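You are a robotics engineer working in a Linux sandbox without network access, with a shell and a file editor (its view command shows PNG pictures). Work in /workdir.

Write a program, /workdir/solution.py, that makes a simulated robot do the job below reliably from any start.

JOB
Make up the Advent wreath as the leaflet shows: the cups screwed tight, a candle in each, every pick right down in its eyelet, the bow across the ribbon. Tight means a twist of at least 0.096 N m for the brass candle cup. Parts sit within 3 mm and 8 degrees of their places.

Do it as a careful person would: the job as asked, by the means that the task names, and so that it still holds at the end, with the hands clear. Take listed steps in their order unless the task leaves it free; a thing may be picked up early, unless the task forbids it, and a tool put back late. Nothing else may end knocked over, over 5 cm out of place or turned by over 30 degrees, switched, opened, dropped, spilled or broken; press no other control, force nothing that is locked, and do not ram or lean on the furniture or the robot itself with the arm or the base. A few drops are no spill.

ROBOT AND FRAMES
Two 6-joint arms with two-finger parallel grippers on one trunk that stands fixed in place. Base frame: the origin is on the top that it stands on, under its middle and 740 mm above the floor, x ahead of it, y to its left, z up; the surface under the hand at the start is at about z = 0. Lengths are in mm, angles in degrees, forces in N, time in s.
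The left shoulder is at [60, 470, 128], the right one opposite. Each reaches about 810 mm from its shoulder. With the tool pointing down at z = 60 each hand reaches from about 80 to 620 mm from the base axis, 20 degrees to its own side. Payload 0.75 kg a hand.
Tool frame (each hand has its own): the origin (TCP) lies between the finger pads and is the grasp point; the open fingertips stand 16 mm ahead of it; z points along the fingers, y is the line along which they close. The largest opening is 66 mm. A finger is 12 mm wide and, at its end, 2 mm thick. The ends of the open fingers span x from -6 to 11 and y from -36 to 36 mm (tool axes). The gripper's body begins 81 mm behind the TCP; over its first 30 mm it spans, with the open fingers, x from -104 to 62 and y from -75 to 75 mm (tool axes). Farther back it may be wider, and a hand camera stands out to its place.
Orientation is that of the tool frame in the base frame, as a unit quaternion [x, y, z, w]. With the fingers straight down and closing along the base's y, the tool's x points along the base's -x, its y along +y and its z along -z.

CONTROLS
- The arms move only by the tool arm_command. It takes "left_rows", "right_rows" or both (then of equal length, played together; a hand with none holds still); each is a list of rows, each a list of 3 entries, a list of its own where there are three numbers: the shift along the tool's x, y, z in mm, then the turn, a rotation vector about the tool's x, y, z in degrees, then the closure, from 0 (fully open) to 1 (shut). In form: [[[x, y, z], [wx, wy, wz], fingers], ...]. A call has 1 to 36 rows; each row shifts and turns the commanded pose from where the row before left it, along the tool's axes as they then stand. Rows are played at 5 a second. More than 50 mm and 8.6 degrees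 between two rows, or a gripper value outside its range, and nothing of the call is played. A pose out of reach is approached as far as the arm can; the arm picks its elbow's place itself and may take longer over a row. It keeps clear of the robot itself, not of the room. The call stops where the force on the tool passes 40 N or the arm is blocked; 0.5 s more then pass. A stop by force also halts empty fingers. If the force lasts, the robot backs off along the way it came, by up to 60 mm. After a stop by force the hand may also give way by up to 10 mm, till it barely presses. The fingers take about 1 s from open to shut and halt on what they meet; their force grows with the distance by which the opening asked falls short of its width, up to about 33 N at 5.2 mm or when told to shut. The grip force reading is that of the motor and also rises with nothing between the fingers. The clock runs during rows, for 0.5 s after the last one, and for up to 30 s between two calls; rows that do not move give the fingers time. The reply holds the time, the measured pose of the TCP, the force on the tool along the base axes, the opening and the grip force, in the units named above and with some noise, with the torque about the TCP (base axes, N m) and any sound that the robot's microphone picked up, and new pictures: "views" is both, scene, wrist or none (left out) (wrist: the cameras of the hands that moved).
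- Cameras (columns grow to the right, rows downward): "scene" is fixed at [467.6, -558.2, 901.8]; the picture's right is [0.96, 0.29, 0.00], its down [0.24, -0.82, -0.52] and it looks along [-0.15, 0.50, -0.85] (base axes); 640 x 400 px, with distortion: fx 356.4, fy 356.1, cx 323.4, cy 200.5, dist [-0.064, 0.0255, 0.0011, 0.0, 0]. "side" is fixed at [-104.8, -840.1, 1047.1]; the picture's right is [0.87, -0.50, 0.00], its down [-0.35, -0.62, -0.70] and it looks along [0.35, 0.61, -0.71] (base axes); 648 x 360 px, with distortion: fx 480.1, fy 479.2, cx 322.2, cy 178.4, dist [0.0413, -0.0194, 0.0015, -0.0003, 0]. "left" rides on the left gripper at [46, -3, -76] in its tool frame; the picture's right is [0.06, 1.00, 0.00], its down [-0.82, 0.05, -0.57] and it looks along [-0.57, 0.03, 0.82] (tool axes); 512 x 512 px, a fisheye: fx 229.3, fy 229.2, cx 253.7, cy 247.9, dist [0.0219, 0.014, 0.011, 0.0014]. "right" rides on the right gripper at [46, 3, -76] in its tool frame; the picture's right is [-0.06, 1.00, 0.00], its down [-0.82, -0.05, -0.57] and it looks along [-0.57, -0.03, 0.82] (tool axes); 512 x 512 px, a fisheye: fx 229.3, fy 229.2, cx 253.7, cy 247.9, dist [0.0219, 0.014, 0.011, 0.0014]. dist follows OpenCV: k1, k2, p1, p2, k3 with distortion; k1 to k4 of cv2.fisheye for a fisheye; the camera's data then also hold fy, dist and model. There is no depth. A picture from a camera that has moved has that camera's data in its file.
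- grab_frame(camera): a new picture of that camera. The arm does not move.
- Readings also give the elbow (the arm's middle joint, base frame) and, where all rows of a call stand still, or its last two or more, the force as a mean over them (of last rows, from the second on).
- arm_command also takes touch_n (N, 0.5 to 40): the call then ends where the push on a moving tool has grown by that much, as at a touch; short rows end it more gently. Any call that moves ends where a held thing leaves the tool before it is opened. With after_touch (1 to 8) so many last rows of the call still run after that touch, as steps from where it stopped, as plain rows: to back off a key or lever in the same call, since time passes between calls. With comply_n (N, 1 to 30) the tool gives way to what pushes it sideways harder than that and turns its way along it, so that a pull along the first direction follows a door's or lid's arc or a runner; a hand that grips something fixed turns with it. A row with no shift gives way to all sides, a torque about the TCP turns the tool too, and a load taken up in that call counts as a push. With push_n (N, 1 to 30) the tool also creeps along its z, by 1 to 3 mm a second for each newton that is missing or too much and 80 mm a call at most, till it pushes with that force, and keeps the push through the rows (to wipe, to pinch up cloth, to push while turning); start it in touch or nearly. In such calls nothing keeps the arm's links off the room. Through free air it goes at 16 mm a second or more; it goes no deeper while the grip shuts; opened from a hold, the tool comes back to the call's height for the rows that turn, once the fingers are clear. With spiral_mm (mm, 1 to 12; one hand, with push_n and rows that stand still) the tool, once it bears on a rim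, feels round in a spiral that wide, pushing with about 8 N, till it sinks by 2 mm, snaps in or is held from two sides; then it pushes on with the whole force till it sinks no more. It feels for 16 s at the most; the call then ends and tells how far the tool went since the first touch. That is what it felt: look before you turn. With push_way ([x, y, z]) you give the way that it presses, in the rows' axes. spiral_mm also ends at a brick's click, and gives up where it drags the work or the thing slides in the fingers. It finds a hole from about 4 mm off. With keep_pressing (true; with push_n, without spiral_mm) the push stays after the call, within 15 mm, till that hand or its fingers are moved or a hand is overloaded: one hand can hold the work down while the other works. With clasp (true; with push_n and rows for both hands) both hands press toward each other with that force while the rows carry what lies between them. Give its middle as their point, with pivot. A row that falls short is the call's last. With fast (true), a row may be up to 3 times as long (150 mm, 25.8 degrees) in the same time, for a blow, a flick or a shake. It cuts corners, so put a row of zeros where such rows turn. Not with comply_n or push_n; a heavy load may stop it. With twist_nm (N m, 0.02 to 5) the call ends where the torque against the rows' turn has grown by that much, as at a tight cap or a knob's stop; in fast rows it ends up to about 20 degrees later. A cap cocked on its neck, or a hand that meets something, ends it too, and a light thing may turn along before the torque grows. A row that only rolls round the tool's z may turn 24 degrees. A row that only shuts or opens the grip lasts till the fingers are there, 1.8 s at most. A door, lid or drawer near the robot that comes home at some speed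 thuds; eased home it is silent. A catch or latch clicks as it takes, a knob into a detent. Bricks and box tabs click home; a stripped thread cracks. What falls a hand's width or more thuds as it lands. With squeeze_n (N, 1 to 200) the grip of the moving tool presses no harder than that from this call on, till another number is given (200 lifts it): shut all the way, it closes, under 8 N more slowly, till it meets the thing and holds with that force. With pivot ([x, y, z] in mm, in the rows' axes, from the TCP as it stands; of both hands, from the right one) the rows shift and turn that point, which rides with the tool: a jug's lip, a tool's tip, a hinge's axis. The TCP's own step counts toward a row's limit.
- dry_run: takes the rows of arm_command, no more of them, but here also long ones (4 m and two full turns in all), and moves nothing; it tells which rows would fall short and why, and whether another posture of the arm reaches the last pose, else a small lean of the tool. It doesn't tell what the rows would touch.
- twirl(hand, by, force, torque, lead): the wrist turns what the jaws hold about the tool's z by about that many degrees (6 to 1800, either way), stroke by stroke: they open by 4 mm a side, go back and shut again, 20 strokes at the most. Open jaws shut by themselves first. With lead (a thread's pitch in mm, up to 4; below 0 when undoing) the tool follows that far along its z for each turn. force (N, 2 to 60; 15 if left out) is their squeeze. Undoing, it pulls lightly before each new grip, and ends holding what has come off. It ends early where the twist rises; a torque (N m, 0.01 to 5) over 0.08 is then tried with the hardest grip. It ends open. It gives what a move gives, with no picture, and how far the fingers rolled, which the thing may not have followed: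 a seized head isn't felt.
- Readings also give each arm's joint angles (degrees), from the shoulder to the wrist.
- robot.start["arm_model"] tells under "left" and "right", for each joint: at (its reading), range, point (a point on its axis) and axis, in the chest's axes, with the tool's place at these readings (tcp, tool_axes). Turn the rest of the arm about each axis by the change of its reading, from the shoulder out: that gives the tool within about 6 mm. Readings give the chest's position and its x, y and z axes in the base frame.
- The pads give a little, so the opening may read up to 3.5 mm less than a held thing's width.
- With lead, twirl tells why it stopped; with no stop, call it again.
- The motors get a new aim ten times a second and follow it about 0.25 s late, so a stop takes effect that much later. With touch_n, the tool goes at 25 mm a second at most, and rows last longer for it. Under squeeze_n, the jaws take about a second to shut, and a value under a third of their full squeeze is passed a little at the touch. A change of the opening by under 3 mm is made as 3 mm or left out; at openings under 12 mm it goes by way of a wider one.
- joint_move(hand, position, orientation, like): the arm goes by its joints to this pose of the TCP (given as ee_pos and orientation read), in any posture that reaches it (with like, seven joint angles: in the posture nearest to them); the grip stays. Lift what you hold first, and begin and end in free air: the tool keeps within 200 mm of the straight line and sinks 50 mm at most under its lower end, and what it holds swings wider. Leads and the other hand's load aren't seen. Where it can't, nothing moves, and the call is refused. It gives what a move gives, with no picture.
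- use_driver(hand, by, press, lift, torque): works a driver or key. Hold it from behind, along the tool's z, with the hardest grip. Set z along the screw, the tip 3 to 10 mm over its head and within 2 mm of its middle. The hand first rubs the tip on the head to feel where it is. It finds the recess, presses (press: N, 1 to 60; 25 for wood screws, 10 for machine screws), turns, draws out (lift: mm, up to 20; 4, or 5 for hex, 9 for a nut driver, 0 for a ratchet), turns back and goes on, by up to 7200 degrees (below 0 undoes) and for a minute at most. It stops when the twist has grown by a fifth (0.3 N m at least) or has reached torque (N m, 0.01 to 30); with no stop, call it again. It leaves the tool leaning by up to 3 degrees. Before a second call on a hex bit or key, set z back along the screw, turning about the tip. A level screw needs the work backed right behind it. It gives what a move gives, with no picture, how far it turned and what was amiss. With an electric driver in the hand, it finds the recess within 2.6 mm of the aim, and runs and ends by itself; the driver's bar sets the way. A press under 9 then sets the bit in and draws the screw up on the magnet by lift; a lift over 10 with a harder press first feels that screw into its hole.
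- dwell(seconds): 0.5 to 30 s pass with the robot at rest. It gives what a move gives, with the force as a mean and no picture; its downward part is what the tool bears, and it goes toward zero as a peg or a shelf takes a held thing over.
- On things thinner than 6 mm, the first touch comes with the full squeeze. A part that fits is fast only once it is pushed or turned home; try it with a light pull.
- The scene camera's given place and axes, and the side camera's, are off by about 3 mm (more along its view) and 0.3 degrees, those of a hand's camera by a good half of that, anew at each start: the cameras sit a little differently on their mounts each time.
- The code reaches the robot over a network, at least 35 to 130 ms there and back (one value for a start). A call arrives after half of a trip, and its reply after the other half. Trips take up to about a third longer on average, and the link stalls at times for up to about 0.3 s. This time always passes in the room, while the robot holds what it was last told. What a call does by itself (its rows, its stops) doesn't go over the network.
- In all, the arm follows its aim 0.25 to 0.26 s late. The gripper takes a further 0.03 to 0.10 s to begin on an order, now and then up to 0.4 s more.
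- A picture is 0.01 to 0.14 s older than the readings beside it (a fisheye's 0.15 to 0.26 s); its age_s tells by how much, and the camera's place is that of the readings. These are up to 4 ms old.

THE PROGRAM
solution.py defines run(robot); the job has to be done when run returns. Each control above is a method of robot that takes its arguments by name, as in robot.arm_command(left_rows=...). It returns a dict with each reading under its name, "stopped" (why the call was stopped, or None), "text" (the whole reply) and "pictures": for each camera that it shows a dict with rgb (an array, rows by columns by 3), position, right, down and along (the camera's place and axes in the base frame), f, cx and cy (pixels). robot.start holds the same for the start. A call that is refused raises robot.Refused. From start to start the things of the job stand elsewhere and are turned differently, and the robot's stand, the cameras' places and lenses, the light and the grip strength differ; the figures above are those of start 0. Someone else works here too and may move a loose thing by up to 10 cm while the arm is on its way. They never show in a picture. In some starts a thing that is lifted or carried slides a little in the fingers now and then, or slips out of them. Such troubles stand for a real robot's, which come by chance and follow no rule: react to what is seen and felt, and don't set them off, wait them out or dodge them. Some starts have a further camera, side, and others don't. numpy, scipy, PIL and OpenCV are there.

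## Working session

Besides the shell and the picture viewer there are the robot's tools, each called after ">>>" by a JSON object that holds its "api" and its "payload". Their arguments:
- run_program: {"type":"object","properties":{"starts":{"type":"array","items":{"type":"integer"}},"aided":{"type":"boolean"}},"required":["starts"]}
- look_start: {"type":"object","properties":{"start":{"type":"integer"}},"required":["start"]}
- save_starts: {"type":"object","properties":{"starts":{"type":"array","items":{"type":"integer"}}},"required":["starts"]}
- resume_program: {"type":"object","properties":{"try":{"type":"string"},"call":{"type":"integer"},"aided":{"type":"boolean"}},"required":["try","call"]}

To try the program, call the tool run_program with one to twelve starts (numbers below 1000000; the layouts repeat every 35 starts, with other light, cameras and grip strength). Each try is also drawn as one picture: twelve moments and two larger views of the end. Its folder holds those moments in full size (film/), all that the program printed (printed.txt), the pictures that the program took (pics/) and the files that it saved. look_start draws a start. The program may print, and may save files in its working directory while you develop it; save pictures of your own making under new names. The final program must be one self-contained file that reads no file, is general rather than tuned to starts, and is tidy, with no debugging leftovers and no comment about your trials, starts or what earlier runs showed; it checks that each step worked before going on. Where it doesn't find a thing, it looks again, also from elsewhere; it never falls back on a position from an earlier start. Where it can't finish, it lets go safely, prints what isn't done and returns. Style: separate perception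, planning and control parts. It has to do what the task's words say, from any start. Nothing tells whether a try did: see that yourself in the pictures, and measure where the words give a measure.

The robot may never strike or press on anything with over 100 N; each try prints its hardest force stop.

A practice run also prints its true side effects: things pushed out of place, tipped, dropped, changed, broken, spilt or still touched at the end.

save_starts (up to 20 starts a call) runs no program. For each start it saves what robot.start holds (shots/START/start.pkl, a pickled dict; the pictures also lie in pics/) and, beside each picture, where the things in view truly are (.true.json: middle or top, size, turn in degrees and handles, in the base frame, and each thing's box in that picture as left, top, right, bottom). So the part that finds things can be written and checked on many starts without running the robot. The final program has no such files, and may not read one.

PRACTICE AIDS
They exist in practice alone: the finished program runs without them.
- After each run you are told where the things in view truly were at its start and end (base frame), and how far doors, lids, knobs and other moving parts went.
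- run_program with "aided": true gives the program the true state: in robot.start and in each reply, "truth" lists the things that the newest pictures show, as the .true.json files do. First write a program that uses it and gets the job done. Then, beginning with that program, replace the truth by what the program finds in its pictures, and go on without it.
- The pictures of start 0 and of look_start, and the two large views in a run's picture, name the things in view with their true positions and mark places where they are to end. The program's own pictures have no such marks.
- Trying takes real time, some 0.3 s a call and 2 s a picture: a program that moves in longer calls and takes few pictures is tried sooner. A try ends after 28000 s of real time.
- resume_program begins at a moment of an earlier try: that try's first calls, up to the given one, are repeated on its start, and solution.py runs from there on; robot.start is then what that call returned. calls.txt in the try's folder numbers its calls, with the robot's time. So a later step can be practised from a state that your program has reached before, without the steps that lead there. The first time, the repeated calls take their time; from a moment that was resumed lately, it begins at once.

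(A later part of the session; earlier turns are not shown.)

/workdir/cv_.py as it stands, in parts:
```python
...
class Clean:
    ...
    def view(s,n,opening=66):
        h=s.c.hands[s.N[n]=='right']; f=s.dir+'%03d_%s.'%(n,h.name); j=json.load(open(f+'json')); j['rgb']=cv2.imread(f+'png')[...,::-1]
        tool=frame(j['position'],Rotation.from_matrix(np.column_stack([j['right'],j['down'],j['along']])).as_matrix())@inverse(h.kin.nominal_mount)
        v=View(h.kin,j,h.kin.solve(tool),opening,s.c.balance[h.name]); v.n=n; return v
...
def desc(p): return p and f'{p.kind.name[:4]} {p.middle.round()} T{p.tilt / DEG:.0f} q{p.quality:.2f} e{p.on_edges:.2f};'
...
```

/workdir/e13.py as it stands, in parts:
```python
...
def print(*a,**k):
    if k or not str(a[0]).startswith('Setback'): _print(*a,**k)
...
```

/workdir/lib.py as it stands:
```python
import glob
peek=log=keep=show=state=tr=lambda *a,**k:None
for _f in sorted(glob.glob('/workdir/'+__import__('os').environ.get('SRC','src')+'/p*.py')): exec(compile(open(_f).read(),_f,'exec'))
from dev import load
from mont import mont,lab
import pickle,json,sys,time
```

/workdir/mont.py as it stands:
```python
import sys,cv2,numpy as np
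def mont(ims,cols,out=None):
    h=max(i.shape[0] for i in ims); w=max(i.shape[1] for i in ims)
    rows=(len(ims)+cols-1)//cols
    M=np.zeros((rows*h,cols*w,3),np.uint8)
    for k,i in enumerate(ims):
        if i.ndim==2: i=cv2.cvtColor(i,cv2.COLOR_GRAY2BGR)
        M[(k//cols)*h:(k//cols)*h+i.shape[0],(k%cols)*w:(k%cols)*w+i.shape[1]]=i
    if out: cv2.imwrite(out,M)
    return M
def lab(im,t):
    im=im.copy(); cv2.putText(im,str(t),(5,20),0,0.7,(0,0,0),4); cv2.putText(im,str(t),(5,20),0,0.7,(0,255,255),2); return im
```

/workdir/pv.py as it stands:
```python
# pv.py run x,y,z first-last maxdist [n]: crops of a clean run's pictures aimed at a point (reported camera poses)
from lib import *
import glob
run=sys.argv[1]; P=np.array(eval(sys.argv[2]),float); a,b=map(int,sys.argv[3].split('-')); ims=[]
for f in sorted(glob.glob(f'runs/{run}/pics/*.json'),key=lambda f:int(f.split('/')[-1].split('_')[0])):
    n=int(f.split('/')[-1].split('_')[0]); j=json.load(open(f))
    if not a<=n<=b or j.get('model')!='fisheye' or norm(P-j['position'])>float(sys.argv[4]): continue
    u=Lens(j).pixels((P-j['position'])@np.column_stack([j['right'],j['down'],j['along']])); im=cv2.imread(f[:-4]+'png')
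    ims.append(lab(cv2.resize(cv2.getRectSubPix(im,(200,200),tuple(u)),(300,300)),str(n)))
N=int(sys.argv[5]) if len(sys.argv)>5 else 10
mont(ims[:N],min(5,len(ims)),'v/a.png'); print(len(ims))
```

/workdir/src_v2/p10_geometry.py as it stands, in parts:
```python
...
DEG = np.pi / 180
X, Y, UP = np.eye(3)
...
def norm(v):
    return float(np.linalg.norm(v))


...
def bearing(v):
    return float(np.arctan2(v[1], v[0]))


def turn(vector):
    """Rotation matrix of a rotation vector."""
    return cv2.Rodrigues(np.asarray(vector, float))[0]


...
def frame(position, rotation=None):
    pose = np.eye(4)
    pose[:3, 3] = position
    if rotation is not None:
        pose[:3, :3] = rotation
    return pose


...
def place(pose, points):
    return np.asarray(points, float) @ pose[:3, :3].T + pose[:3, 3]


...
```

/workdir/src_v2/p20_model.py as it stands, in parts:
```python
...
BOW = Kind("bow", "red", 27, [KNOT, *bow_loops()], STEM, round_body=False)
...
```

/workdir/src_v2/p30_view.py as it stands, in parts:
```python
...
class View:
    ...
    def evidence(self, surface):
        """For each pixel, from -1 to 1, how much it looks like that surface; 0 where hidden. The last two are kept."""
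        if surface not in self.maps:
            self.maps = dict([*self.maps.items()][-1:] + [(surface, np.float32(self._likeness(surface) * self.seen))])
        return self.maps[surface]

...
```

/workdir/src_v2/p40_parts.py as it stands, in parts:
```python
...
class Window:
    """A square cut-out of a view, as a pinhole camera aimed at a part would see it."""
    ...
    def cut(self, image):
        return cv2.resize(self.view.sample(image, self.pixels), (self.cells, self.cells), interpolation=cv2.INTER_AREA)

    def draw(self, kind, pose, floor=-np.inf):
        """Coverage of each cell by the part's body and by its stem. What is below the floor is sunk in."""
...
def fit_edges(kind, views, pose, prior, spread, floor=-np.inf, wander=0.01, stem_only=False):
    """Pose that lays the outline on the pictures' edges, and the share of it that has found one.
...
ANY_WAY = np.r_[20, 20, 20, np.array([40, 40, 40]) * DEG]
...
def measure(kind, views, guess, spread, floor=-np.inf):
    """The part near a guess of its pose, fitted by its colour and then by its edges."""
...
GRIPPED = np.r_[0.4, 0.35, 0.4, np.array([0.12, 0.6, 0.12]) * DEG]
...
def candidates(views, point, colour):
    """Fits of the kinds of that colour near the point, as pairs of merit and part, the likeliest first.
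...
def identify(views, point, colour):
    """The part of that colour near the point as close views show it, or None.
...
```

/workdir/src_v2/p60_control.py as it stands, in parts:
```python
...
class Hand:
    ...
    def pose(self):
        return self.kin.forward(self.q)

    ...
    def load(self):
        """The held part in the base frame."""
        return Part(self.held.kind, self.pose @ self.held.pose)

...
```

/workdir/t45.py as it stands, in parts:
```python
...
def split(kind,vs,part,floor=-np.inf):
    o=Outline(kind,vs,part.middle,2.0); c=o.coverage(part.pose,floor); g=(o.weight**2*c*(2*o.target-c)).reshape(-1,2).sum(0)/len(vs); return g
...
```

```bash
cd /workdir && cat src/p60_control.py; cat e13.py; echo ------; cat e15.py
```

```text
# ======================================================================================
# Control
# ======================================================================================

class Trouble(Exception):
    """A step did not work."""


class Refusal(Trouble):
    """The robot did not take a call; nothing has moved."""


class Hand:
    """Moves one arm through true poses, making up for its encoder errors and its joints' friction.

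    A joint only follows once its command leads by the width of a dead band. That width and the
    command's bias are tracked for each joint and are added to every row.
    """

    OPEN = 66.0
    STIFFNESS = np.array([43.0, 330.0, 300.0, 45.0, 45.0, 35.0])  # N m per radian
    DEAD_BAND = np.array([0.31, 0.26, 0.53, 0.13, 0.13, 0.3]) * DEG
    LEAST_STEP = np.array([0.05, 0.05, 0.06, 0.15, 0.1, 0.3]) * DEG
    DEAD_BAND_PER_LOAD = np.array([0, 0.07, 0, 0, 0, 0]) * DEG

    def __init__(self, robot, name):
        self.robot, self.name = robot, name
        self.kin = Kinematics(robot.start, name)
        self.closure = 0.0
        self.held = None
        side = np.sign(self.kin.shoulder[1])
        self.rest_posture = self.kin.solve(frame((290, 380 * side, 230), axes(-UP, (-1, 0.4 * side, 0))))
        self.read(robot.start)
        self.lead = np.column_stack([np.zeros(6), self.DEAD_BAND])
        self.lead_spread = np.tile(np.diag([0.3 * DEG, 0.06 * DEG]) ** 2, (6, 1, 1))
        self.lose_aim()

    def read(self, reply):
        angles = np.radians(reply[self.name + "_joint angles"])[Kinematics.JOINTS]
        gap = np.array(reply[self.name + "_ee_pos"]) - self.kin.forward(angles)[:3, 3]
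        rounding = np.linalg.lstsq(self.kin.jacobian(angles)[:3, :3], gap, rcond=0.05)[0]
        angles[:3] += np.clip(rounding, -0.05 * DEG, 0.05 * DEG)
        self.reading = angles
        self.torques = self.kin.weight_torques(angles)
        self.opening = reply[self.name + "_opening"]
        self.force = np.array(reply.get(self.name + "_mean force", reply[self.name + "_force"]))
        along = Rotation.from_quat(reply[self.name + "_orientation"]).apply(UP)
        self.twist = -float(along @ reply[self.name + "_ft_torque"])
        self.reply = reply

    @property
    def q(self):
        return self.reading + self.kin.joint_errors(self.torques)

    @property
    def pose(self):
        return self.kin.forward(self.q)

    @property
    def balls(self):
        return hand_balls(self.opening, self.held)

    @property
    def load(self):
        """The held part in the base frame."""
        return Part(self.held.kind, self.pose @ self.held.pose)

    def _rows(self, aims):
        """Rows that lead the commanded pose through these joint angles."""
        rows, last, before = [], self.kin.forward(self.aim), self.aim
        for aim in aims:
            whole = difference(last, self.kin.forward(aim))
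            parts = int(max(norm(whole[:3]) / 46, norm(whole[3:]) / (8.2 * DEG))) + 1
            for k in range(1, parts + 1):
                angles = before + (aim - before) * k / parts
                pose = self.kin.forward(angles)
                step = inverse(last) @ pose
                rows.append((angles, [step[:3, 3].tolist(), (turn_vector(step[:3, :3]) / DEG).tolist(), self.closure]))
                last = pose
            before = aim
        return rows

    def _call(self, control, **arguments):
        try:
            self.read(control(**arguments))
        except self.robot.Refused as refusal:
            raise Refusal(f"the {self.name} arm refuses to move: {refusal}") from refusal
        if self.reply["stopped"] or "out of reach" in self.reply["text"]:
            self.lose_aim()
            raise Trouble(f"the {self.name} arm {self.reply['stopped'] or 'falls short of its aim'}")

    def command(self, aims, **options):
        """Play the aims."""
        rows = self._rows(aims)
        for first in range(0, len(rows), 36):
            batch = rows[first:first + 36]
            self._call(self.robot.arm_command, **{self.name + "_rows": [row for _, row in batch]}, **options)
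            self.aim = batch[-1][0]

    def lose_aim(self):
        """Take up the command again from the readings, after a call that has changed it."""
        self.aim = self.reading - self.torques / self.STIFFNESS
        self.heading = np.zeros(6)
        self.lead[:, 0] = 0
        self.lead_spread[:, 0, :] = self.lead_spread[:, :, 0] = 0
        self.lead_spread[:, 0, 0] = (0.5 * DEG) ** 2

    def renew_aim(self):
        """In free air: set the command to a known pose where the hand is, or else a little nearer to its rest."""
        self.lose_aim()
        try:
            self._joint_move(self.aim)
        except Refusal:
            self._joint_move(0.96 * self.aim + 0.04 * self.rest_posture)

    def _joint_move(self, aim):
        pose = self.kin.forward(aim)
        self._call(self.robot.joint_move, hand=self.name, like=np.insert(aim / DEG, 2, 0).tolist(),
                   position=pose[:3, 3].tolist(), orientation=Rotation.from_matrix(pose[:3, :3]).as_quat().tolist())
        self.aim = aim

    def _lead(self, torques):
        """How far the command must lead the joints, under their weight and in their present heading."""
        width = self.lead[:, 1] + self.DEAD_BAND_PER_LOAD * np.abs(torques)
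        return self.lead[:, 0] - torques / self.STIFFNESS + self.heading * width

    def aims(self, path, push=0.0):
        """Commands that lead through a list of true joint angles, bearing down with the push in N."""
        aims, last = [], self.reading
        self.heading = np.sign(np.linalg.solve(self.kin.jacobian(last), (0, 0, -push, 0, 0, 0))) * (0, 1, 1, 0, 1, 0)
        for q in path:
            torques = self.kin.weight_torques(q)
            target = q - self.kin.joint_errors(torques)
            moving = np.abs(target - last) > self.LEAST_STEP
            self.heading, last = np.where(moving, np.sign(target - last), self.heading), np.where(moving, target, last)
            aims.append(last + self._lead(torques) + self._give(q, push))
        return aims

    def _give(self, q, push):
        """How far the joints give when the hand bears down with that force."""
        return -push * self.kin.jacobian(q)[2] / 1000 / self.STIFFNESS if push else 0

    def follow(self, path, free=True, rest=1):
        """Go through a list of true joint angles. In free air the leads are measured."""
        start, aims = self.reading, self.aims(path)
        self.command(aims + aims[-1:] * rest)
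        if free:
            self._learn(start)

    def shift(self, shift, step=8.0, free=True):
        self.follow(self.line(shifted(self.pose, shift), step), free)

    def close_in(self, goal, way, distances):
        """Come up to the goal in that way, feeling at each of these distances from it that nothing is met too early."""
        for distance in [*distances] + 5 * [0]:
            self.follow(self.line(shifted(goal, -distance * way), 3 + distance / 4))
            gap = norm(goal[:3, 3] - self.pose[:3, 3])
            log('     down in', distance, difference(goal, self.pose)[:3], 'q', self.reading / DEG, 'lead', (self.aim - self.reading) / DEG, self.lead[:, 0] / DEG, 'F', self.force)  # dev
            if -self.force @ way > 6:
                self.follow([self.q], free=False)
                if gap > 5:
                    raise Trouble(f"the {self.name} hand meets something on its way")
                return
            if distance == 0 and gap < 2.5:
                return

    def go(self, postures):
        """Go from posture to posture, straight in joint space. Rows cannot lead through a straight wrist."""
        path, last = [], self.q
        whole = [q for start, end in itertools.pairwise([last, *postures]) for q in self.arc(start, end)]
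        for q in [q for q in whole[:-1] if abs(q[4]) > 10 * DEG] + whole[-1:]:
            if last[4] * q[4] > 0 and min(abs(last[4]), abs(q[4])) > 10 * DEG:
                path, last = path + [q], q
                continue
            if path:
                self.follow(path, free=False, rest=0)
            torques = self.kin.weight_torques(q)
            self.heading, path = np.sign(q - last), []
            try:
                self._joint_move(q - self.kin.joint_errors(torques) + self._lead(torques))
                last = q
            except Refusal:
                if q is whole[-1] or norm(q - last) > 50 * DEG:
                    raise
        self.follow(path or [last], rest=2)

    def _learn(self, start):
        travel = min(norm(self.reading - start), 1.0)
        surprises = self.aim - self.reading - self._lead(self.torques)
        for j, surprise in enumerate(surprises):
            spread = self.lead_spread[j]
            spread += np.diag([0.12 * DEG, 0.004 * DEG]) ** 2 + np.diag([0.15 * DEG, 0.02 * DEG]) ** 2 * travel
            h = np.array([1.0, self.heading[j]])
            if abs(self.reading[j] - start[j]) > 0.07 * DEG and self.heading[j] or surprise * self.heading[j] > 0:
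                gain = spread @ h / (h @ spread @ h + (0.05 * DEG) ** 2)
                self.lead[j] += gain * surprise
                self.lead[j, 1] = np.clip(self.lead[j, 1], 0.5 * self.DEAD_BAND[j], 2 * self.DEAD_BAND[j])
                spread -= np.outer(gain, h @ spread)

    def posture(self, pose, near=None):
        q = self.kin.solve(pose, near)
        if q is None:
            raise Trouble(f"the {self.name} arm cannot reach that far")
        return q

    def through(self, poses):
        """Joint angles for tool poses that follow closely on the present one."""
        path = [self.q]
        for pose in poses:
            path.append(self.posture(pose, path[-1]))
        return path[1:]

    def line(self, goal, step=25.0):
        """Joint angles along a straight line to the goal."""
        start = self.pose
        whole = difference(start, goal)
        count = int(max(norm(whole[:3]) / step, norm(whole[3:]) / (7 * DEG))) + 1
        return self.through([nudged(start, whole * k / count) for k in range(1, count + 1)])

    def arc(self, start, goal, step=35.0):
        """Joint angles along a straight line in joint space."""
        length = sum(norm(a[:3, 3] - b[:3, 3]) for a, b in itertools.pairwise(
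            [self.kin.forward(start + (goal - start) * k / 4) for k in range(5)]))
        count = int(max(length / step, np.abs(goal - start).max() / (7 * DEG))) + 1
        return [start + (goal - start) * k / count for k in range(1, count + 1)]

    def touch_down(self, goal, point, beyond):
        """Lower a point of the tool frame through its place at the goal, till it meets something or is that far beyond.

        In these short shifts each joint keeps turning one way, so that its friction stays as it is
        and a small rise of the force shows.
        Returns where the point passed that place or ended above it, and its height at the end.
        """
        aim = place(goal, point)
        outward = level(bearing(aim - self.kin.shoulder))
        ways = np.array([outward, cross(UP, outward), UP])
        for start in ((0, 8, 24), (0, 3.5, 15)):
            self.follow(self.line(shifted(goal, start @ ways), 4))
        gaps, forces = [ways @ (place(self.pose, point) - aim)], []
        while gaps[-1][2] > -beyond and len(gaps) < 40:
            out, aside, height = gaps[-1]
            drop = 1.5 if -3 < height < 4 else 2.5 if abs(height) < 8 else 4.0
            mending = (np.clip(-0.7 * out, -0.3 * drop, 0.3 * drop), min(-0.7 * aside, 0)) if height > 0.5 else (0, 0)
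            step = np.r_[(*mending, -drop) @ ways, 0, 0, 0]
            self.command([self.aim + np.linalg.solve(self.kin.jacobian(self.aim), step)])
            gaps.append(ways @ (place(self.pose, point) - aim))
            forces.append(self.force[2])
            push = forces[-1] - np.mean(forces[:-1][:5] or forces)
            if push > (2.3 if -4 < gaps[-1][2] < 4 else 3.5) + max(height - gaps[-1][2] - 0.4, 0) * 2:
                break
        passed = next(gap for gap in gaps if gap[2] < max(gaps[-1][2], -0.5) + 1)
        log('     down', *gaps[1:])  # dev
        return aim + passed @ ways, aim[2] + gaps[-1][2]

    def press(self, force):
        """Bear down harder by that force, on what the hand has touched down on."""
        self.command([self.aim + self._give(self.q, force * k / 3) for k in (1, 2, 3, 3)])

    def look(self):
        """Stand still and return the hand camera's picture."""
        self.command([self.aim], views="wrist")
        return self.reply["pictures"][self.name]

    def grip(self, opening, rows=1, **options):
        self.closure = float(np.clip(1 - opening / self.OPEN, 0, 1))
        self.command([self.aim] * rows, **options)
        return self.opening

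    def let_go(self, opening):
        """Take the strain off the joints, then open."""
        self.follow([self.q], free=False)
        self.held = None
        self.grip(opening, rows=2)


_print=print
def print(*a,**k):
    if k or not str(a[0]).startswith('Setback'): _print(*a,**k)
_run=run
def run(robot):
    try: _run(robot)
    except Exception as e: log('EXC',traceback.format_exc()[-900:]); print('CRASH',repr(e)[:200])
------
def run(robot):
    h=Hand.__new__(Hand); h.robot,h.name=robot,'right'; h.kin=Kinematics(pickle.load(open('/workdir/shots/205/start.pkl','rb')),'right'); h.read(robot.start)
    def rep(t):
        T=robot.grab_frame(camera='right')['truth']; print(t,np.array(h.reply['right_ee_pos']),h.force,h.reading/DEG,*[(x['centre'],x['tilt']) for x in T if x['name'][:3] in ('sti',)+('fir',)*(t==0)])
    rep(0)
    for d in (4,4,2.5,2.5,1.5,1.5,1.5,1.5,1.5,1.5):
        s=Rotation.from_quat(h.reply['right_orientation']).inv().apply([0,0,-d]); h.read(robot.arm_command(right_rows=[[s.tolist(),[0,0,0],1]])); rep(d)
```

```bash
cd /workdir && python pv.py 036_start218 128,-220,18 1135-1512 175 15; awk '$1+0>=1138 && $1+0<=1162' runs/036_start218/calls.txt | cut -c1-100
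```

```text
18
1138 1806.8 s arm_command
1139 1807.5 s arm_command
1140 1811.3 s arm_command
1141 1812.1 s arm_command
1142 1815.7 s arm_command
1143 1816.5 s arm_command
1144 1822.5 s arm_command
1145 1823.6 s arm_command
1146 1826.4 s arm_command
1147 1827.1 s arm_command
1148 1832.5 s arm_command
1149 1833.3 s arm_command
1150 1841.1 s arm_command
1151 1842.9 s arm_command
1152 1843.6 s arm_command
1153 1847.8 s arm_command
1154 1852.5 s arm_command
1155 1853.2 s arm_command
1156 1854.4 s arm_command
1157 1855.6 s arm_command
1158 1856.7 s arm_command
1159 1857.9 s arm_command
1160 1859.0 s arm_command
1161 1860.8 s arm_command
1162 1861.5 s joint_move
```

View /workdir/v/a.png

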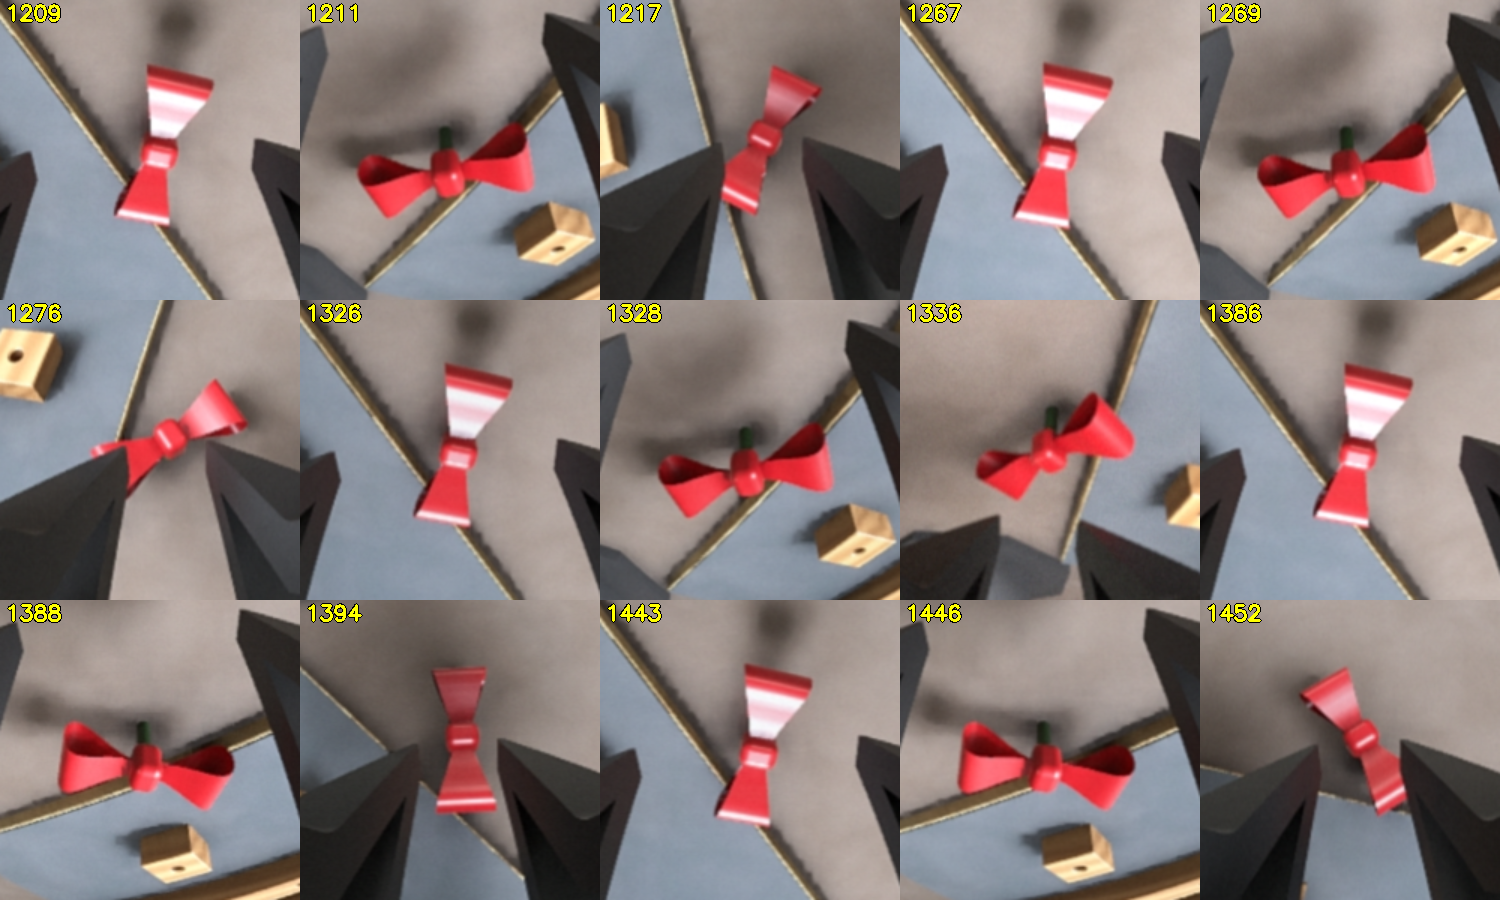

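>>> {"api": "save_starts", "payload": {"starts": [218,228,243,222,181,205]}}

```text
shots/218: start.pkl, pics/000_scene.true.json, pics/000_right.true.json, pics/000_left.true.json, pics/000_side.true.json
shots/228: start.pkl, pics/000_scene.true.json, pics/000_right.true.json, pics/000_left.true.json, pics/000_side.true.json
shots/243: start.pkl, pics/000_scene.true.json, pics/000_right.true.json, pics/000_left.true.json, pics/000_side.true.json
shots/222: start.pkl, pics/000_scene.true.json, pics/000_right.true.json, pics/000_left.true.json, pics/000_side.true.json
shots/181: start.pkl, pics/000_scene.true.json, pics/000_right.true.json, pics/000_left.true.json, pics/000_side.true.json
shots/205: start.pkl, pics/000_scene.true.json, pics/000_right.true.json, pics/000_left.true.json, pics/000_side.true.json
```

```bash
cd /workdir && cat t51.py | head -30; sed -n '/^def show/,/^def [a-z]*(.*):$/p' devhooks.py | head -30; python - <<'E'
import json
for t in json.load(open('/workdir/shots/218/pics/000_scene.true.json')) if isinstance(json.load(open('/workdir/shots/218/pics/000_scene.true.json')),list) else json.load(open('/workdir/shots/218/pics/000_scene.true.json')).get('things',[]):
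    if 'bow' in t['name']: print(t)
E
grep -n "BOW" src/p20_model.py src/p30_view.py | head; sed -n '/^class Kind/,/^KINDS/p' src/p*.py
```

```text
from rv import *
def loose(c):
    views=c.views; c.loose=[]
    for colour in ("red", "gold", "brown"):
        for spot in coloured_spots(views, colour, Room.MIDDLE, 560):
            near = views_of(views, spot, 3)
            if len(near) > 1 and c._is_new(spot):
                c.loose += [part for _, part in candidates(near, spot, colour)[:1] if c._is_new(part.middle)]
if __name__=='__main__':
  for a in sys.argv[1:]:
    run,n=a.split(':'); R=Run(run); c=cell_at(R,int(n)); loose(c)
    print(run,*[f'{p.kind.name[:4]} {p.middle.round()} T{p.tilt / DEG:.0f} q{p.quality:.2f};' for p in c.loose])
    for p in c.loose:
        if p.kind in (RED_BAUBLE,BOW):
            for h in c.hands:
                pl=c.planner(h,p); cost,g=pl.best_grasp(p,c.rim(p.kind,STEPS[p.kind][-1]),c.facing()); print('  ',p.kind.name,h.name,cost,g and (g.family[0],g.family[1]/DEG), 'views',len(c.planner(h).viewpoints(p.middle,3,copy.copy(c.planner(h,p).room))))
def show(view,part,tag,rim=None):
    kind,pose=part.kind,part.pose
    w=Window(view,pose[:3,3] if rim is None else (pose[:3,3]+rim)/2,kind.size+4,(kind.size+4)/120); im=w.cut(np.ascontiguousarray(view.rgb[...,::-1])); im=np.uint8(255*(np.clip(im,0,255)/255)**.7)
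    im[w.seen<.5]=im[w.seen<.5]*.7+[40,0,0]
    d=w.draw(kind,pose)
    for k,col in((0,(255,255,0)),(1,(0,255,255))):
        for c in cv2.findContours(np.uint8(d[...,k]>.5),cv2.RETR_LIST,cv2.CHAIN_APPROX_NONE)[0]:
            c=c[::3,0]; im[c[:,1],c[:,0]]=col
    if rim is not None:
        c=(rim+np.array([level(a)*3.5 for a in np.arange(12)*np.pi/6])-w.eye)@w.rotation; c=np.int32(c[:,:2]*w.focal/c[:,2:]+w.cells/2).clip(0,w.cells-1); im[c[:,1],c[:,0]]=(255,0,255)
    cv2.putText(im,'%d %s'%(view.n,tag),(3,14),0,.5,(0,255,255),1)
    os.makedirs('fit',exist_ok=True); cv2.imwrite('fit/%04d_%s.jpg'%(view.n,tag),im)
    with open('fits.pkl','ab') as f: pickle.dump((view.n,tag,kind.name,pose,rim),f)
    if rim is None and LAST[0] is not part: LAST[0]=part; log('  ',tag,kind.name,part.middle,'T%.0f q%.2f'%(part.tilt/DEG,part.quality))
def tr(cell,view,kind,p):
{'name': 'stiff bow pick', 'centre': [128.0, -220.0, 18.0], 'size': [68.0, 26.0, 36.0], 'yaw': -136.0, 'tilt': 0, 'foot_top_z': [0.0, 36.0], 'box': [216, 245, 244, 263]}
src/p20_model.py:68:BOW = Kind("bow", "red", 27, [KNOT, *bow_loops()], STEM, round_body=False)
src/p20_model.py:70:KINDS = [CUP, CONE, GOLD_BAUBLE, RED_BAUBLE, BOW, CANDLE]
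src/p20_model.py:73:STEPS = {CUP: STUDS, CONE: (6, 9), GOLD_BAUBLE: (7, 8), RED_BAUBLE: (5, 10), BOW: (RIBBON_EYELET,), CANDLE: STUDS}
src/p20_model.py:75:SEAT_RIM = {CUP: 51.0, CONE: 42.5, GOLD_BAUBLE: 42.5, RED_BAUBLE: 42.5, BOW: 42.5, CANDLE: 75.5}
src/p20_model.py:76:SEAT_DEPTH = {CUP: 7.0, CONE: 16.5, GOLD_BAUBLE: 16.5, RED_BAUBLE: 16.5, BOW: 16.5, CANDLE: 18.5}
src/p30_view.py:44:        view._set_pose(self.kin.mount(), with_fingers=kind in (CUP, BOW))
src/p30_view.py:199:              for kind, seat in mounted if kind not in (BOW, CANDLE)]
class Kind:
    """A kind of part as convex pieces. Its origin is the middle of its body, its z axis points up."""

    def __init__(self, name, colour, middle, body, stem=(), trim=(), round_body=True):
        self.name, self.colour, self.round = name, colour, round_body
        self.tip = np.array([0.0, 0.0, -middle])
        pieces = [*body, *trim, *stem]
        paints = [(255, 0)] * len(body) + [(0, 0)] * len(trim) + [(0, 255)] * len(stem)
        self.corners = np.concatenate(pieces) + self.tip
        ends = np.cumsum([0] + [len(piece) for piece in pieces])
        self.pieces = [(slice(a, b), paint) for (a, b), paint in zip(itertools.pairwise(ends), paints)]
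        self.has_stem = len(stem) > 0
        self.spins = [0.0] if round_body else np.arange(6) * np.pi / 6
        self.size = float(np.linalg.norm(self.corners, axis=1).max())


STEM = [lathe((2.4, 0), (3, 1), (3, 19))]
BALL = lathe(*[(15.05 * np.sin(a), 36 - 15.05 * np.cos(a)) for a in np.arange(0.5, 12) * np.pi / 12])
CAP = lathe((5.5, 18), (5.5, 22))
KNOT = np.r_[box((-6, 6), (-5, 5), (18, 36)), box((-6, 6), (-7.5, 7.5), (20.5, 33.5))]
CUP_FOOT = [lathe((12, 0), (12, 2.5), (7, 3.5)), lathe((7, 3), (7, 8))]
DRIP_PLATE = lathe((8, 8), (21, 12), (21, 13.3))
SOCKET = [lathe((12.7, 11), (12.7, 30)), lathe((12.7, 29), (14, 31), (14, 32))]

CUP = Kind("cup", "gold", 16, [*CUP_FOOT, DRIP_PLATE, *SOCKET])
CONE = Kind("pine cone", "brown", 38, [lathe((6, 18), (11.5, 25), (14.3, 34), (13.5, 43), (8.5, 54), (2, 62))], STEM)
GOLD_BAUBLE = Kind("gold bauble", "gold", 36, [BALL, CAP], STEM)
RED_BAUBLE = Kind("red bauble", "red", 36, [BALL], STEM, trim=[CAP])
BOW = Kind("bow", "red", 27, [KNOT, *bow_loops()], STEM, round_body=False)
CANDLE = Kind("candle", "red", 50, [lathe(*[(11, z) for z in range(0, 91, 18)], (3, 98))])
KINDS = [CUP, CONE, GOLD_BAUBLE, RED_BAUBLE, BOW, CANDLE]
```

```bash
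cd /workdir && cat > t70.py <<'E'
from cv_ import *
s=Clean('036_start218')
P=np.array([128,-220,22.])
o=[n for n in s.order if n>1138]
near=[n for n in o if norm(s.view(n).pose[:3,3]-P)<240]
print(near)
pickle.dump(None,open('/tmp/x','wb'))
for grp in ([1141,1143,1145],[1207,1209,1211],[1265,1267,1269]):
    V=[s.view(n) for n in grp if n in s.N]
    print(grp,len(V))
    for m,p in candidates(V,P,'red')[:6]:
        q=measure(p.kind,V,p.pose,ANY_WAY)
        print('  %.0f'%m,desc(p),'->',desc(q),'low %.1f'%place(q.pose,q.kind.corners)[:,2].min(), 'stem e %.2f'%fit_edges(q.kind,V,q.pose,q.pose,0.1*GRIPPED,wander=1.5,stem_only=True)[1])
    print(' =>',desc(identify(V,P,'red')))
E
python t70.py
```

```text
[1209, 1211, 1214, 1217, 1267, 1269, 1273, 1276, 1326, 1328, 1331, 1336, 1386, 1388, 1391, 1394, 1443, 1446, 1449, 1452, 1501, 1504, 1507, 1510, 1559, 1561, 1564, 1568]
[1141, 1143, 1145] 0Traceback (most recent call last):
  File "/workdir/t70.py", line 11, in <module>
    for m,p in candidates(V,P,'red')[:6]:
               ~~~~~~~~~~^^^^^^^^^^^
  File "/workdir/src/p40_parts.py", line 302, in candidates
    for gain, part in recognise(kind, views, point, lying) if part.quality > 0.45]
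                      ~~~~~~~~~^^^^^^^^^^^^^^^^^^^^^^^^^^^
  File "/workdir/src/p40_parts.py", line 211, in recognise
    fits = outline.search(guesses, spread, floor, tries)
  File "/workdir/src/p40_parts.py", line 80, in search
    guesses = sorted(guesses, key=lambda guess: -self.gain(guess, floor))
  File "/workdir/src/p40_parts.py", line 80, in <lambda>
    guesses = sorted(guesses, key=lambda guess: -self.gain(guess, floor))
                                                 ~~~~~~~~~^^^^^^^^^^^^^^
  File "/workdir/src/p40_parts.py", line 59, in gain
    coverage = self.coverage(pose, floor)
  File "/workdir/src/p40_parts.py", line 55, in coverage
    return np.concatenate([blur(window.draw(self.kind, pose, floor), 0.8).ravel() for window in self.windows])
           ~~~~~~~~~~~~~~^^^^^^^^^^^^^^^^^^^^^^^^^^^^^^^^^^^^^^^^^^^^^^^^^^^^^^^^^^^^^^^^^^^^^^^^^^^^^^^^^^^^^
ValueError: need at least one array to concatenate
```

```bash
cd /workdir && cat > t70.py <<'E'
from cv_ import *
from mont import *
def crop(view,part,tag=''):
    kind,pose=part.kind,part.pose
    w=Window(view,pose[:3,3],kind.size+6,(kind.size+6)/120); im=w.cut(np.ascontiguousarray(view.rgb[...,::-1])); im=np.uint8(255*(np.clip(im,0,255)/255)**.7)
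    d=w.draw(kind,pose)
    for k,col in((0,(255,255,0)),(1,(0,255,255))):
        for c in cv2.findContours(np.uint8(d[...,k]>.5),cv2.RETR_LIST,cv2.CHAIN_APPROX_NONE)[0]:
            c=c[:,0]; im[c[:,1],c[:,0]]=col
    cv2.putText(im,'%d %s'%(view.n,tag),(3,14),0,.5,(0,255,255),1); return im
def ev(view,part):
    kind,pose=part.kind,part.pose
    w=Window(view,pose[:3,3],kind.size+6,(kind.size+6)/120)
    return np.uint8(np.dstack([w.seen*0+.0,(w.cut(view.evidence('stem'))+1)/2,(w.cut(view.evidence(kind.colour))+1)/2]).clip(0,1)*255)
if __name__=='__main__':
  s=Clean('036_start218')
  P=np.array([128,-220,25.]); ims=[]
  for grp in ([1209,1211,1214],[1267,1269,1273],[1386,1388,1391]):
    V=[s.view(n) for n in grp if n in s.N]
    print(grp,len(V))
    for m,p in candidates(V,P,'red')[:5]:
        q=measure(p.kind,V,p.pose,ANY_WAY)
        print('  %.0f'%m,desc(p),'->',desc(q),'low %.1f'%place(q.pose,q.kind.corners)[:,2].min(),'yaw %.0f'%(bearing(q.pose[:3,0])/DEG))
    p=identify(V,P,'red'); print(' =>',desc(p))
    t=measure(BOW,V,frame((128,-220,27),turn(UP*-136*DEG)),ANY_WAY); print(' true start',desc(t),'low %.1f'%place(t.pose,t.kind.corners)[:,2].min())
    if len(ims)<9: ims+=[crop(v,p) for v in V]+[crop(v,t,'t') for v in V]+[ev(v,t) for v in V]
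  mont(ims,3,'v/a.png')
E
python t70.py; grep -n "^MAT_Z\|^RACK_Z\|^RING_Z" src/*.py
```

```text
[1209, 1211, 1214] 3
  506 bow [ 130. -222.   29.] T171 q0.71 e1.00; -> bow [ 130. -222.   29.] T178 q0.80 e0.40; low 19.4 yaw 44
  503 bow [ 130. -222.   29.] T169 q0.71 e1.00; -> bow [ 130. -222.   29.] T178 q0.80 e0.40; low 19.4 yaw -136
  502 bow [ 130. -222.   29.] T168 q0.71 e1.00; -> bow [ 130. -222.   29.] T178 q0.80 e0.40; low 19.4 yaw -136
  488 bow [ 130. -222.   29.] T171 q0.72 e1.00; -> bow [ 130. -222.   29.] T178 q0.80 e0.40; low 19.4 yaw 44
  487 bow [ 130. -222.   29.] T171 q0.71 e1.00; -> bow [ 130. -222.   29.] T178 q0.80 e0.40; low 19.5 yaw -136
 => bow [ 130. -222.   29.] T178 q0.80 e0.40;
 true start bow [ 130. -222.   29.] T2 q0.80 e0.42; low 1.7
[1267, 1269, 1273] 3
  500 bow [ 130. -222.   29.] T7 q0.71 e1.00; -> bow [ 130. -221.   26.] T4 q0.73 e0.38; low -1.1 yaw 44
  497 bow [ 130. -222.   30.] T172 q0.69 e1.00; -> bow [ 129. -221.   26.] T177 q0.72 e0.38; low 15.9 yaw -136
  496 bow [ 130. -222.   30.] T173 q0.68 e1.00; -> bow [ 129. -221.   26.] T177 q0.72 e0.38; low 15.8 yaw 44
  493 bow [ 130. -222.   30.] T169 q0.68 e1.00; -> bow [ 129. -221.   26.] T177 q0.71 e0.38; low 15.8 yaw -136
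  478 bow [ 130. -222.   30.] T174 q0.69 e1.00; -> bow [ 129. -221.   26.] T177 q0.72 e0.38; low 15.8 yaw 44
 => bow [ 130. -221.   26.] T4 q0.73 e0.38;
 true start bow [ 130. -221.   26.] T3 q0.73 e0.38; low -1.0
[1386, 1388, 1391] 3
  472 bow [ 130. -222.   29.] T177 q0.72 e1.00; -> bow [ 130. -222.   28.] T179 q0.84 e0.40; low 18.4 yaw 44
  469 bow [ 130. -222.   29.] T170 q0.73 e1.00; -> bow [ 130. -222.   27.] T178 q0.82 e0.40; low 17.4 yaw -136
  459 bow [ 130. -222.   29.] T176 q0.72 e1.00; -> bow [ 130. -222.   27.] T178 q0.83 e0.41; low 17.6 yaw 44
  458 bow [ 130. -222.   29.] T165 q0.71 e1.00; -> bow [ 130. -222.   27.] T178 q0.83 e0.41; low 17.6 yaw -136
  455 bow [ 130. -222.   29.] T170 q0.73 e1.00; -> bow [ 130. -222.   27.] T179 q0.84 e0.40; low 18.4 yaw -136
 => bow [ 130. -222.   28.] T179 q0.84 e0.40;
 true start bow [ 130. -223.   28.] T1 q0.85 e0.40; low 1.1
src/p20_model.py:5:MAT_Z = 12.0
src/p20_model.py:7:RACK_Z = 32.0
src/p20_model.py:8:RING_Z = 45.0
```

View /workdir/v/a.png

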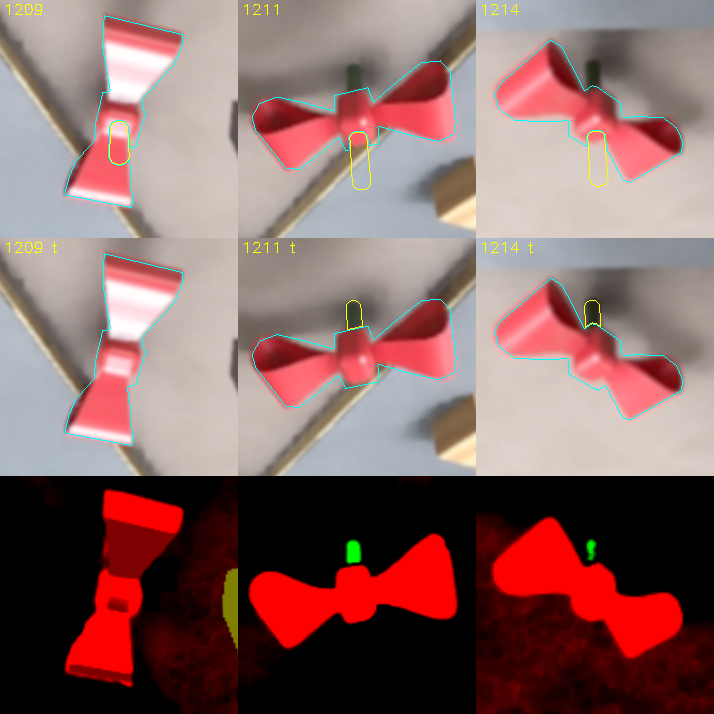

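```bash
cd /workdir && cat > t71.py <<'E'
from t70 import *
import sys
for run,ring in (('036_start228',(262,-72,44)),('036_start243',(284,98,44))):
    s=Clean(run); P=np.array(ring,float); out=[]
    for n in s.order:
        if n<900: continue
        h=s.c.hands[s.N[n]=='right']; j=json.load(open(s.dir+'%03d_%s.json'%(n,h.name)))
        im=cv2.imread(s.dir+'%03d_%s.png'%(n,h.name))[150:290,215:295].astype(int)
        red=((im[...,2]>1.8*im[...,1])&(im[...,2]>60)).mean()
        out.append('%d%s%d'%(n,h.name[0],red*100))
    print(run,' '.join(out))
E
python t71.py
```

```text
036_start228 901r0 904r0 917l2 929l0 931l0 955l2 957l4 959l4 963r0 966r5 969r0 972r0 982r0 984r0 1006r0 1008r0 1011r0 1015r0 1017r0 1019r0 1022r0 1032r0 1034r0 1048r0 1050r0 1064r0 1066r0 1080r0 1082r0 1105r3 1107r3 1109r0 1112r8 1114r15 1116r0 1119r16 1129r33 1132r30 1166r0 1168r14 1170r0 1173r2 1175r14 1177r1 1180r16 1190r37 1193r35 1216l0 1218l0 1220l15 1224r4 1226r2 1229r0 1232r22 1242r45 1244r49 1277r43 1279r48 1303r42 1305r48 1332r43 1334r50 1362r44 1364r49 1389r43 1391r49 1415r41 1417r49 1445r43 1447r49 1473r43 1475r49 1499r43 1501r46 1526r42 1528r49 1561r42 1563r48 1587r42 1589r50 1615r43 1617r49 1644r43 1646r49 1677r43 1679r49 1706r43 1708r49 1738r42 1740r50 1766r41 1768r48 1791r41 1793r48 1843l0 1845l0 1847l0 1849l0 1851l4 1854l4 1856l0 1858l0 1861r0 1863r0 1865r0 1867r0 1869r4 1871r4 1873r0 1876r7 1878r1 1881r15 1884r15 1894r52 1896r53 1909r52 1911r52 1940r51 1942r51 1983r31 1987l16 1989l36 1991l17 1994l24 2004l53 2006l41 2029l31 2032l2 2034l5 2036l15 2040l39 2050l25 2052l32 2079l26 2082l16 2084l6 2087l5 2090l25 2100l49 2102l49 2124l24 2127l4 2129l5 2132l1 2136l23 2146l39 2148l41 2170l33
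036_start243 920r1 922r0 925r0 928r0 930r0 932r5 935r0 946r1 948r0 978r2 980r0 983r1 986r0 988r0 991r0 994r0 1004r0 1006r0 1028r2 1030r0 1033r0 1036r1 1038r1 1041r0 1044r17 1054r27 1056r27 1077r27 1079r27 1104l15 1106l0 1109l0 1113r0 1115r0 1118r0 1121r16 1131r32 1133r32 1148r33 1150r28 1162r33 1164r31 1175r35 1177r31 1201l15 1203l0 1205l9 1209r2 1211r0 1215r0 1218r18 1228r26 1234l7 1248r25 1262r29 1269l9 1283r24 1298r36 1304l10 1318r24 1333r34 1339l9 1353r27 1367r30 1373l8 1388r19 1402r27 1408l10 1422r26 1436r34 1443l9 1457r20 1471r27 1477l9 1491r27 1505r29 1512l10 1526r24 1540r31 1546l9 1560r25 1595l0 1597l0 1599l0 1601l0 1603l5 1605l6 1607l5 1609l2 1612r0 1614r0 1616r0 1618r0 1620r8 1622r0 1624r0 1628l0 1630l8 1633l27 1636l18 1646l45 1648l54 1650l50 1672l36 1675l7 1677l6 1680l2 1683l23 1693l52 1695l54 1716l23 1719l10 1721l5 1724l21 1727l24 1738l58 1740l55 1761l24 1764l17 1766l6 1769l7 1773l26 1783l50 1785l55 1812l25 1815l4 1817l6 1820l7 1823l24 1834l49 1836l51 1858l25
```

```bash
cd /workdir && cat > pn.py <<'E'
# pn.py run:n,n,n ... : chosen pictures of a clean run
import sys,glob,cv2
from mont import *
ims=[]
for a in sys.argv[1:]:
    run,r=a.split(':')
    for n in r.split(','):
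        f=glob.glob(f'runs/{run}/pics/{int(n):03d}_*.png')[0]
        ims.append(lab(cv2.resize(cv2.imread(f)[90:350,126:386],(300,300),interpolation=cv2.INTER_CUBIC),f'{run[9:]} {n}'))
mont(ims,5,'v/a.png')
E
python pn.py 036_start228:1232,1242,1244,1279,1896 036_start243:1218,1228,1234,1248,1262 036_start243:1283,1318,1646,1648,1650
```

```text
(no output)
```

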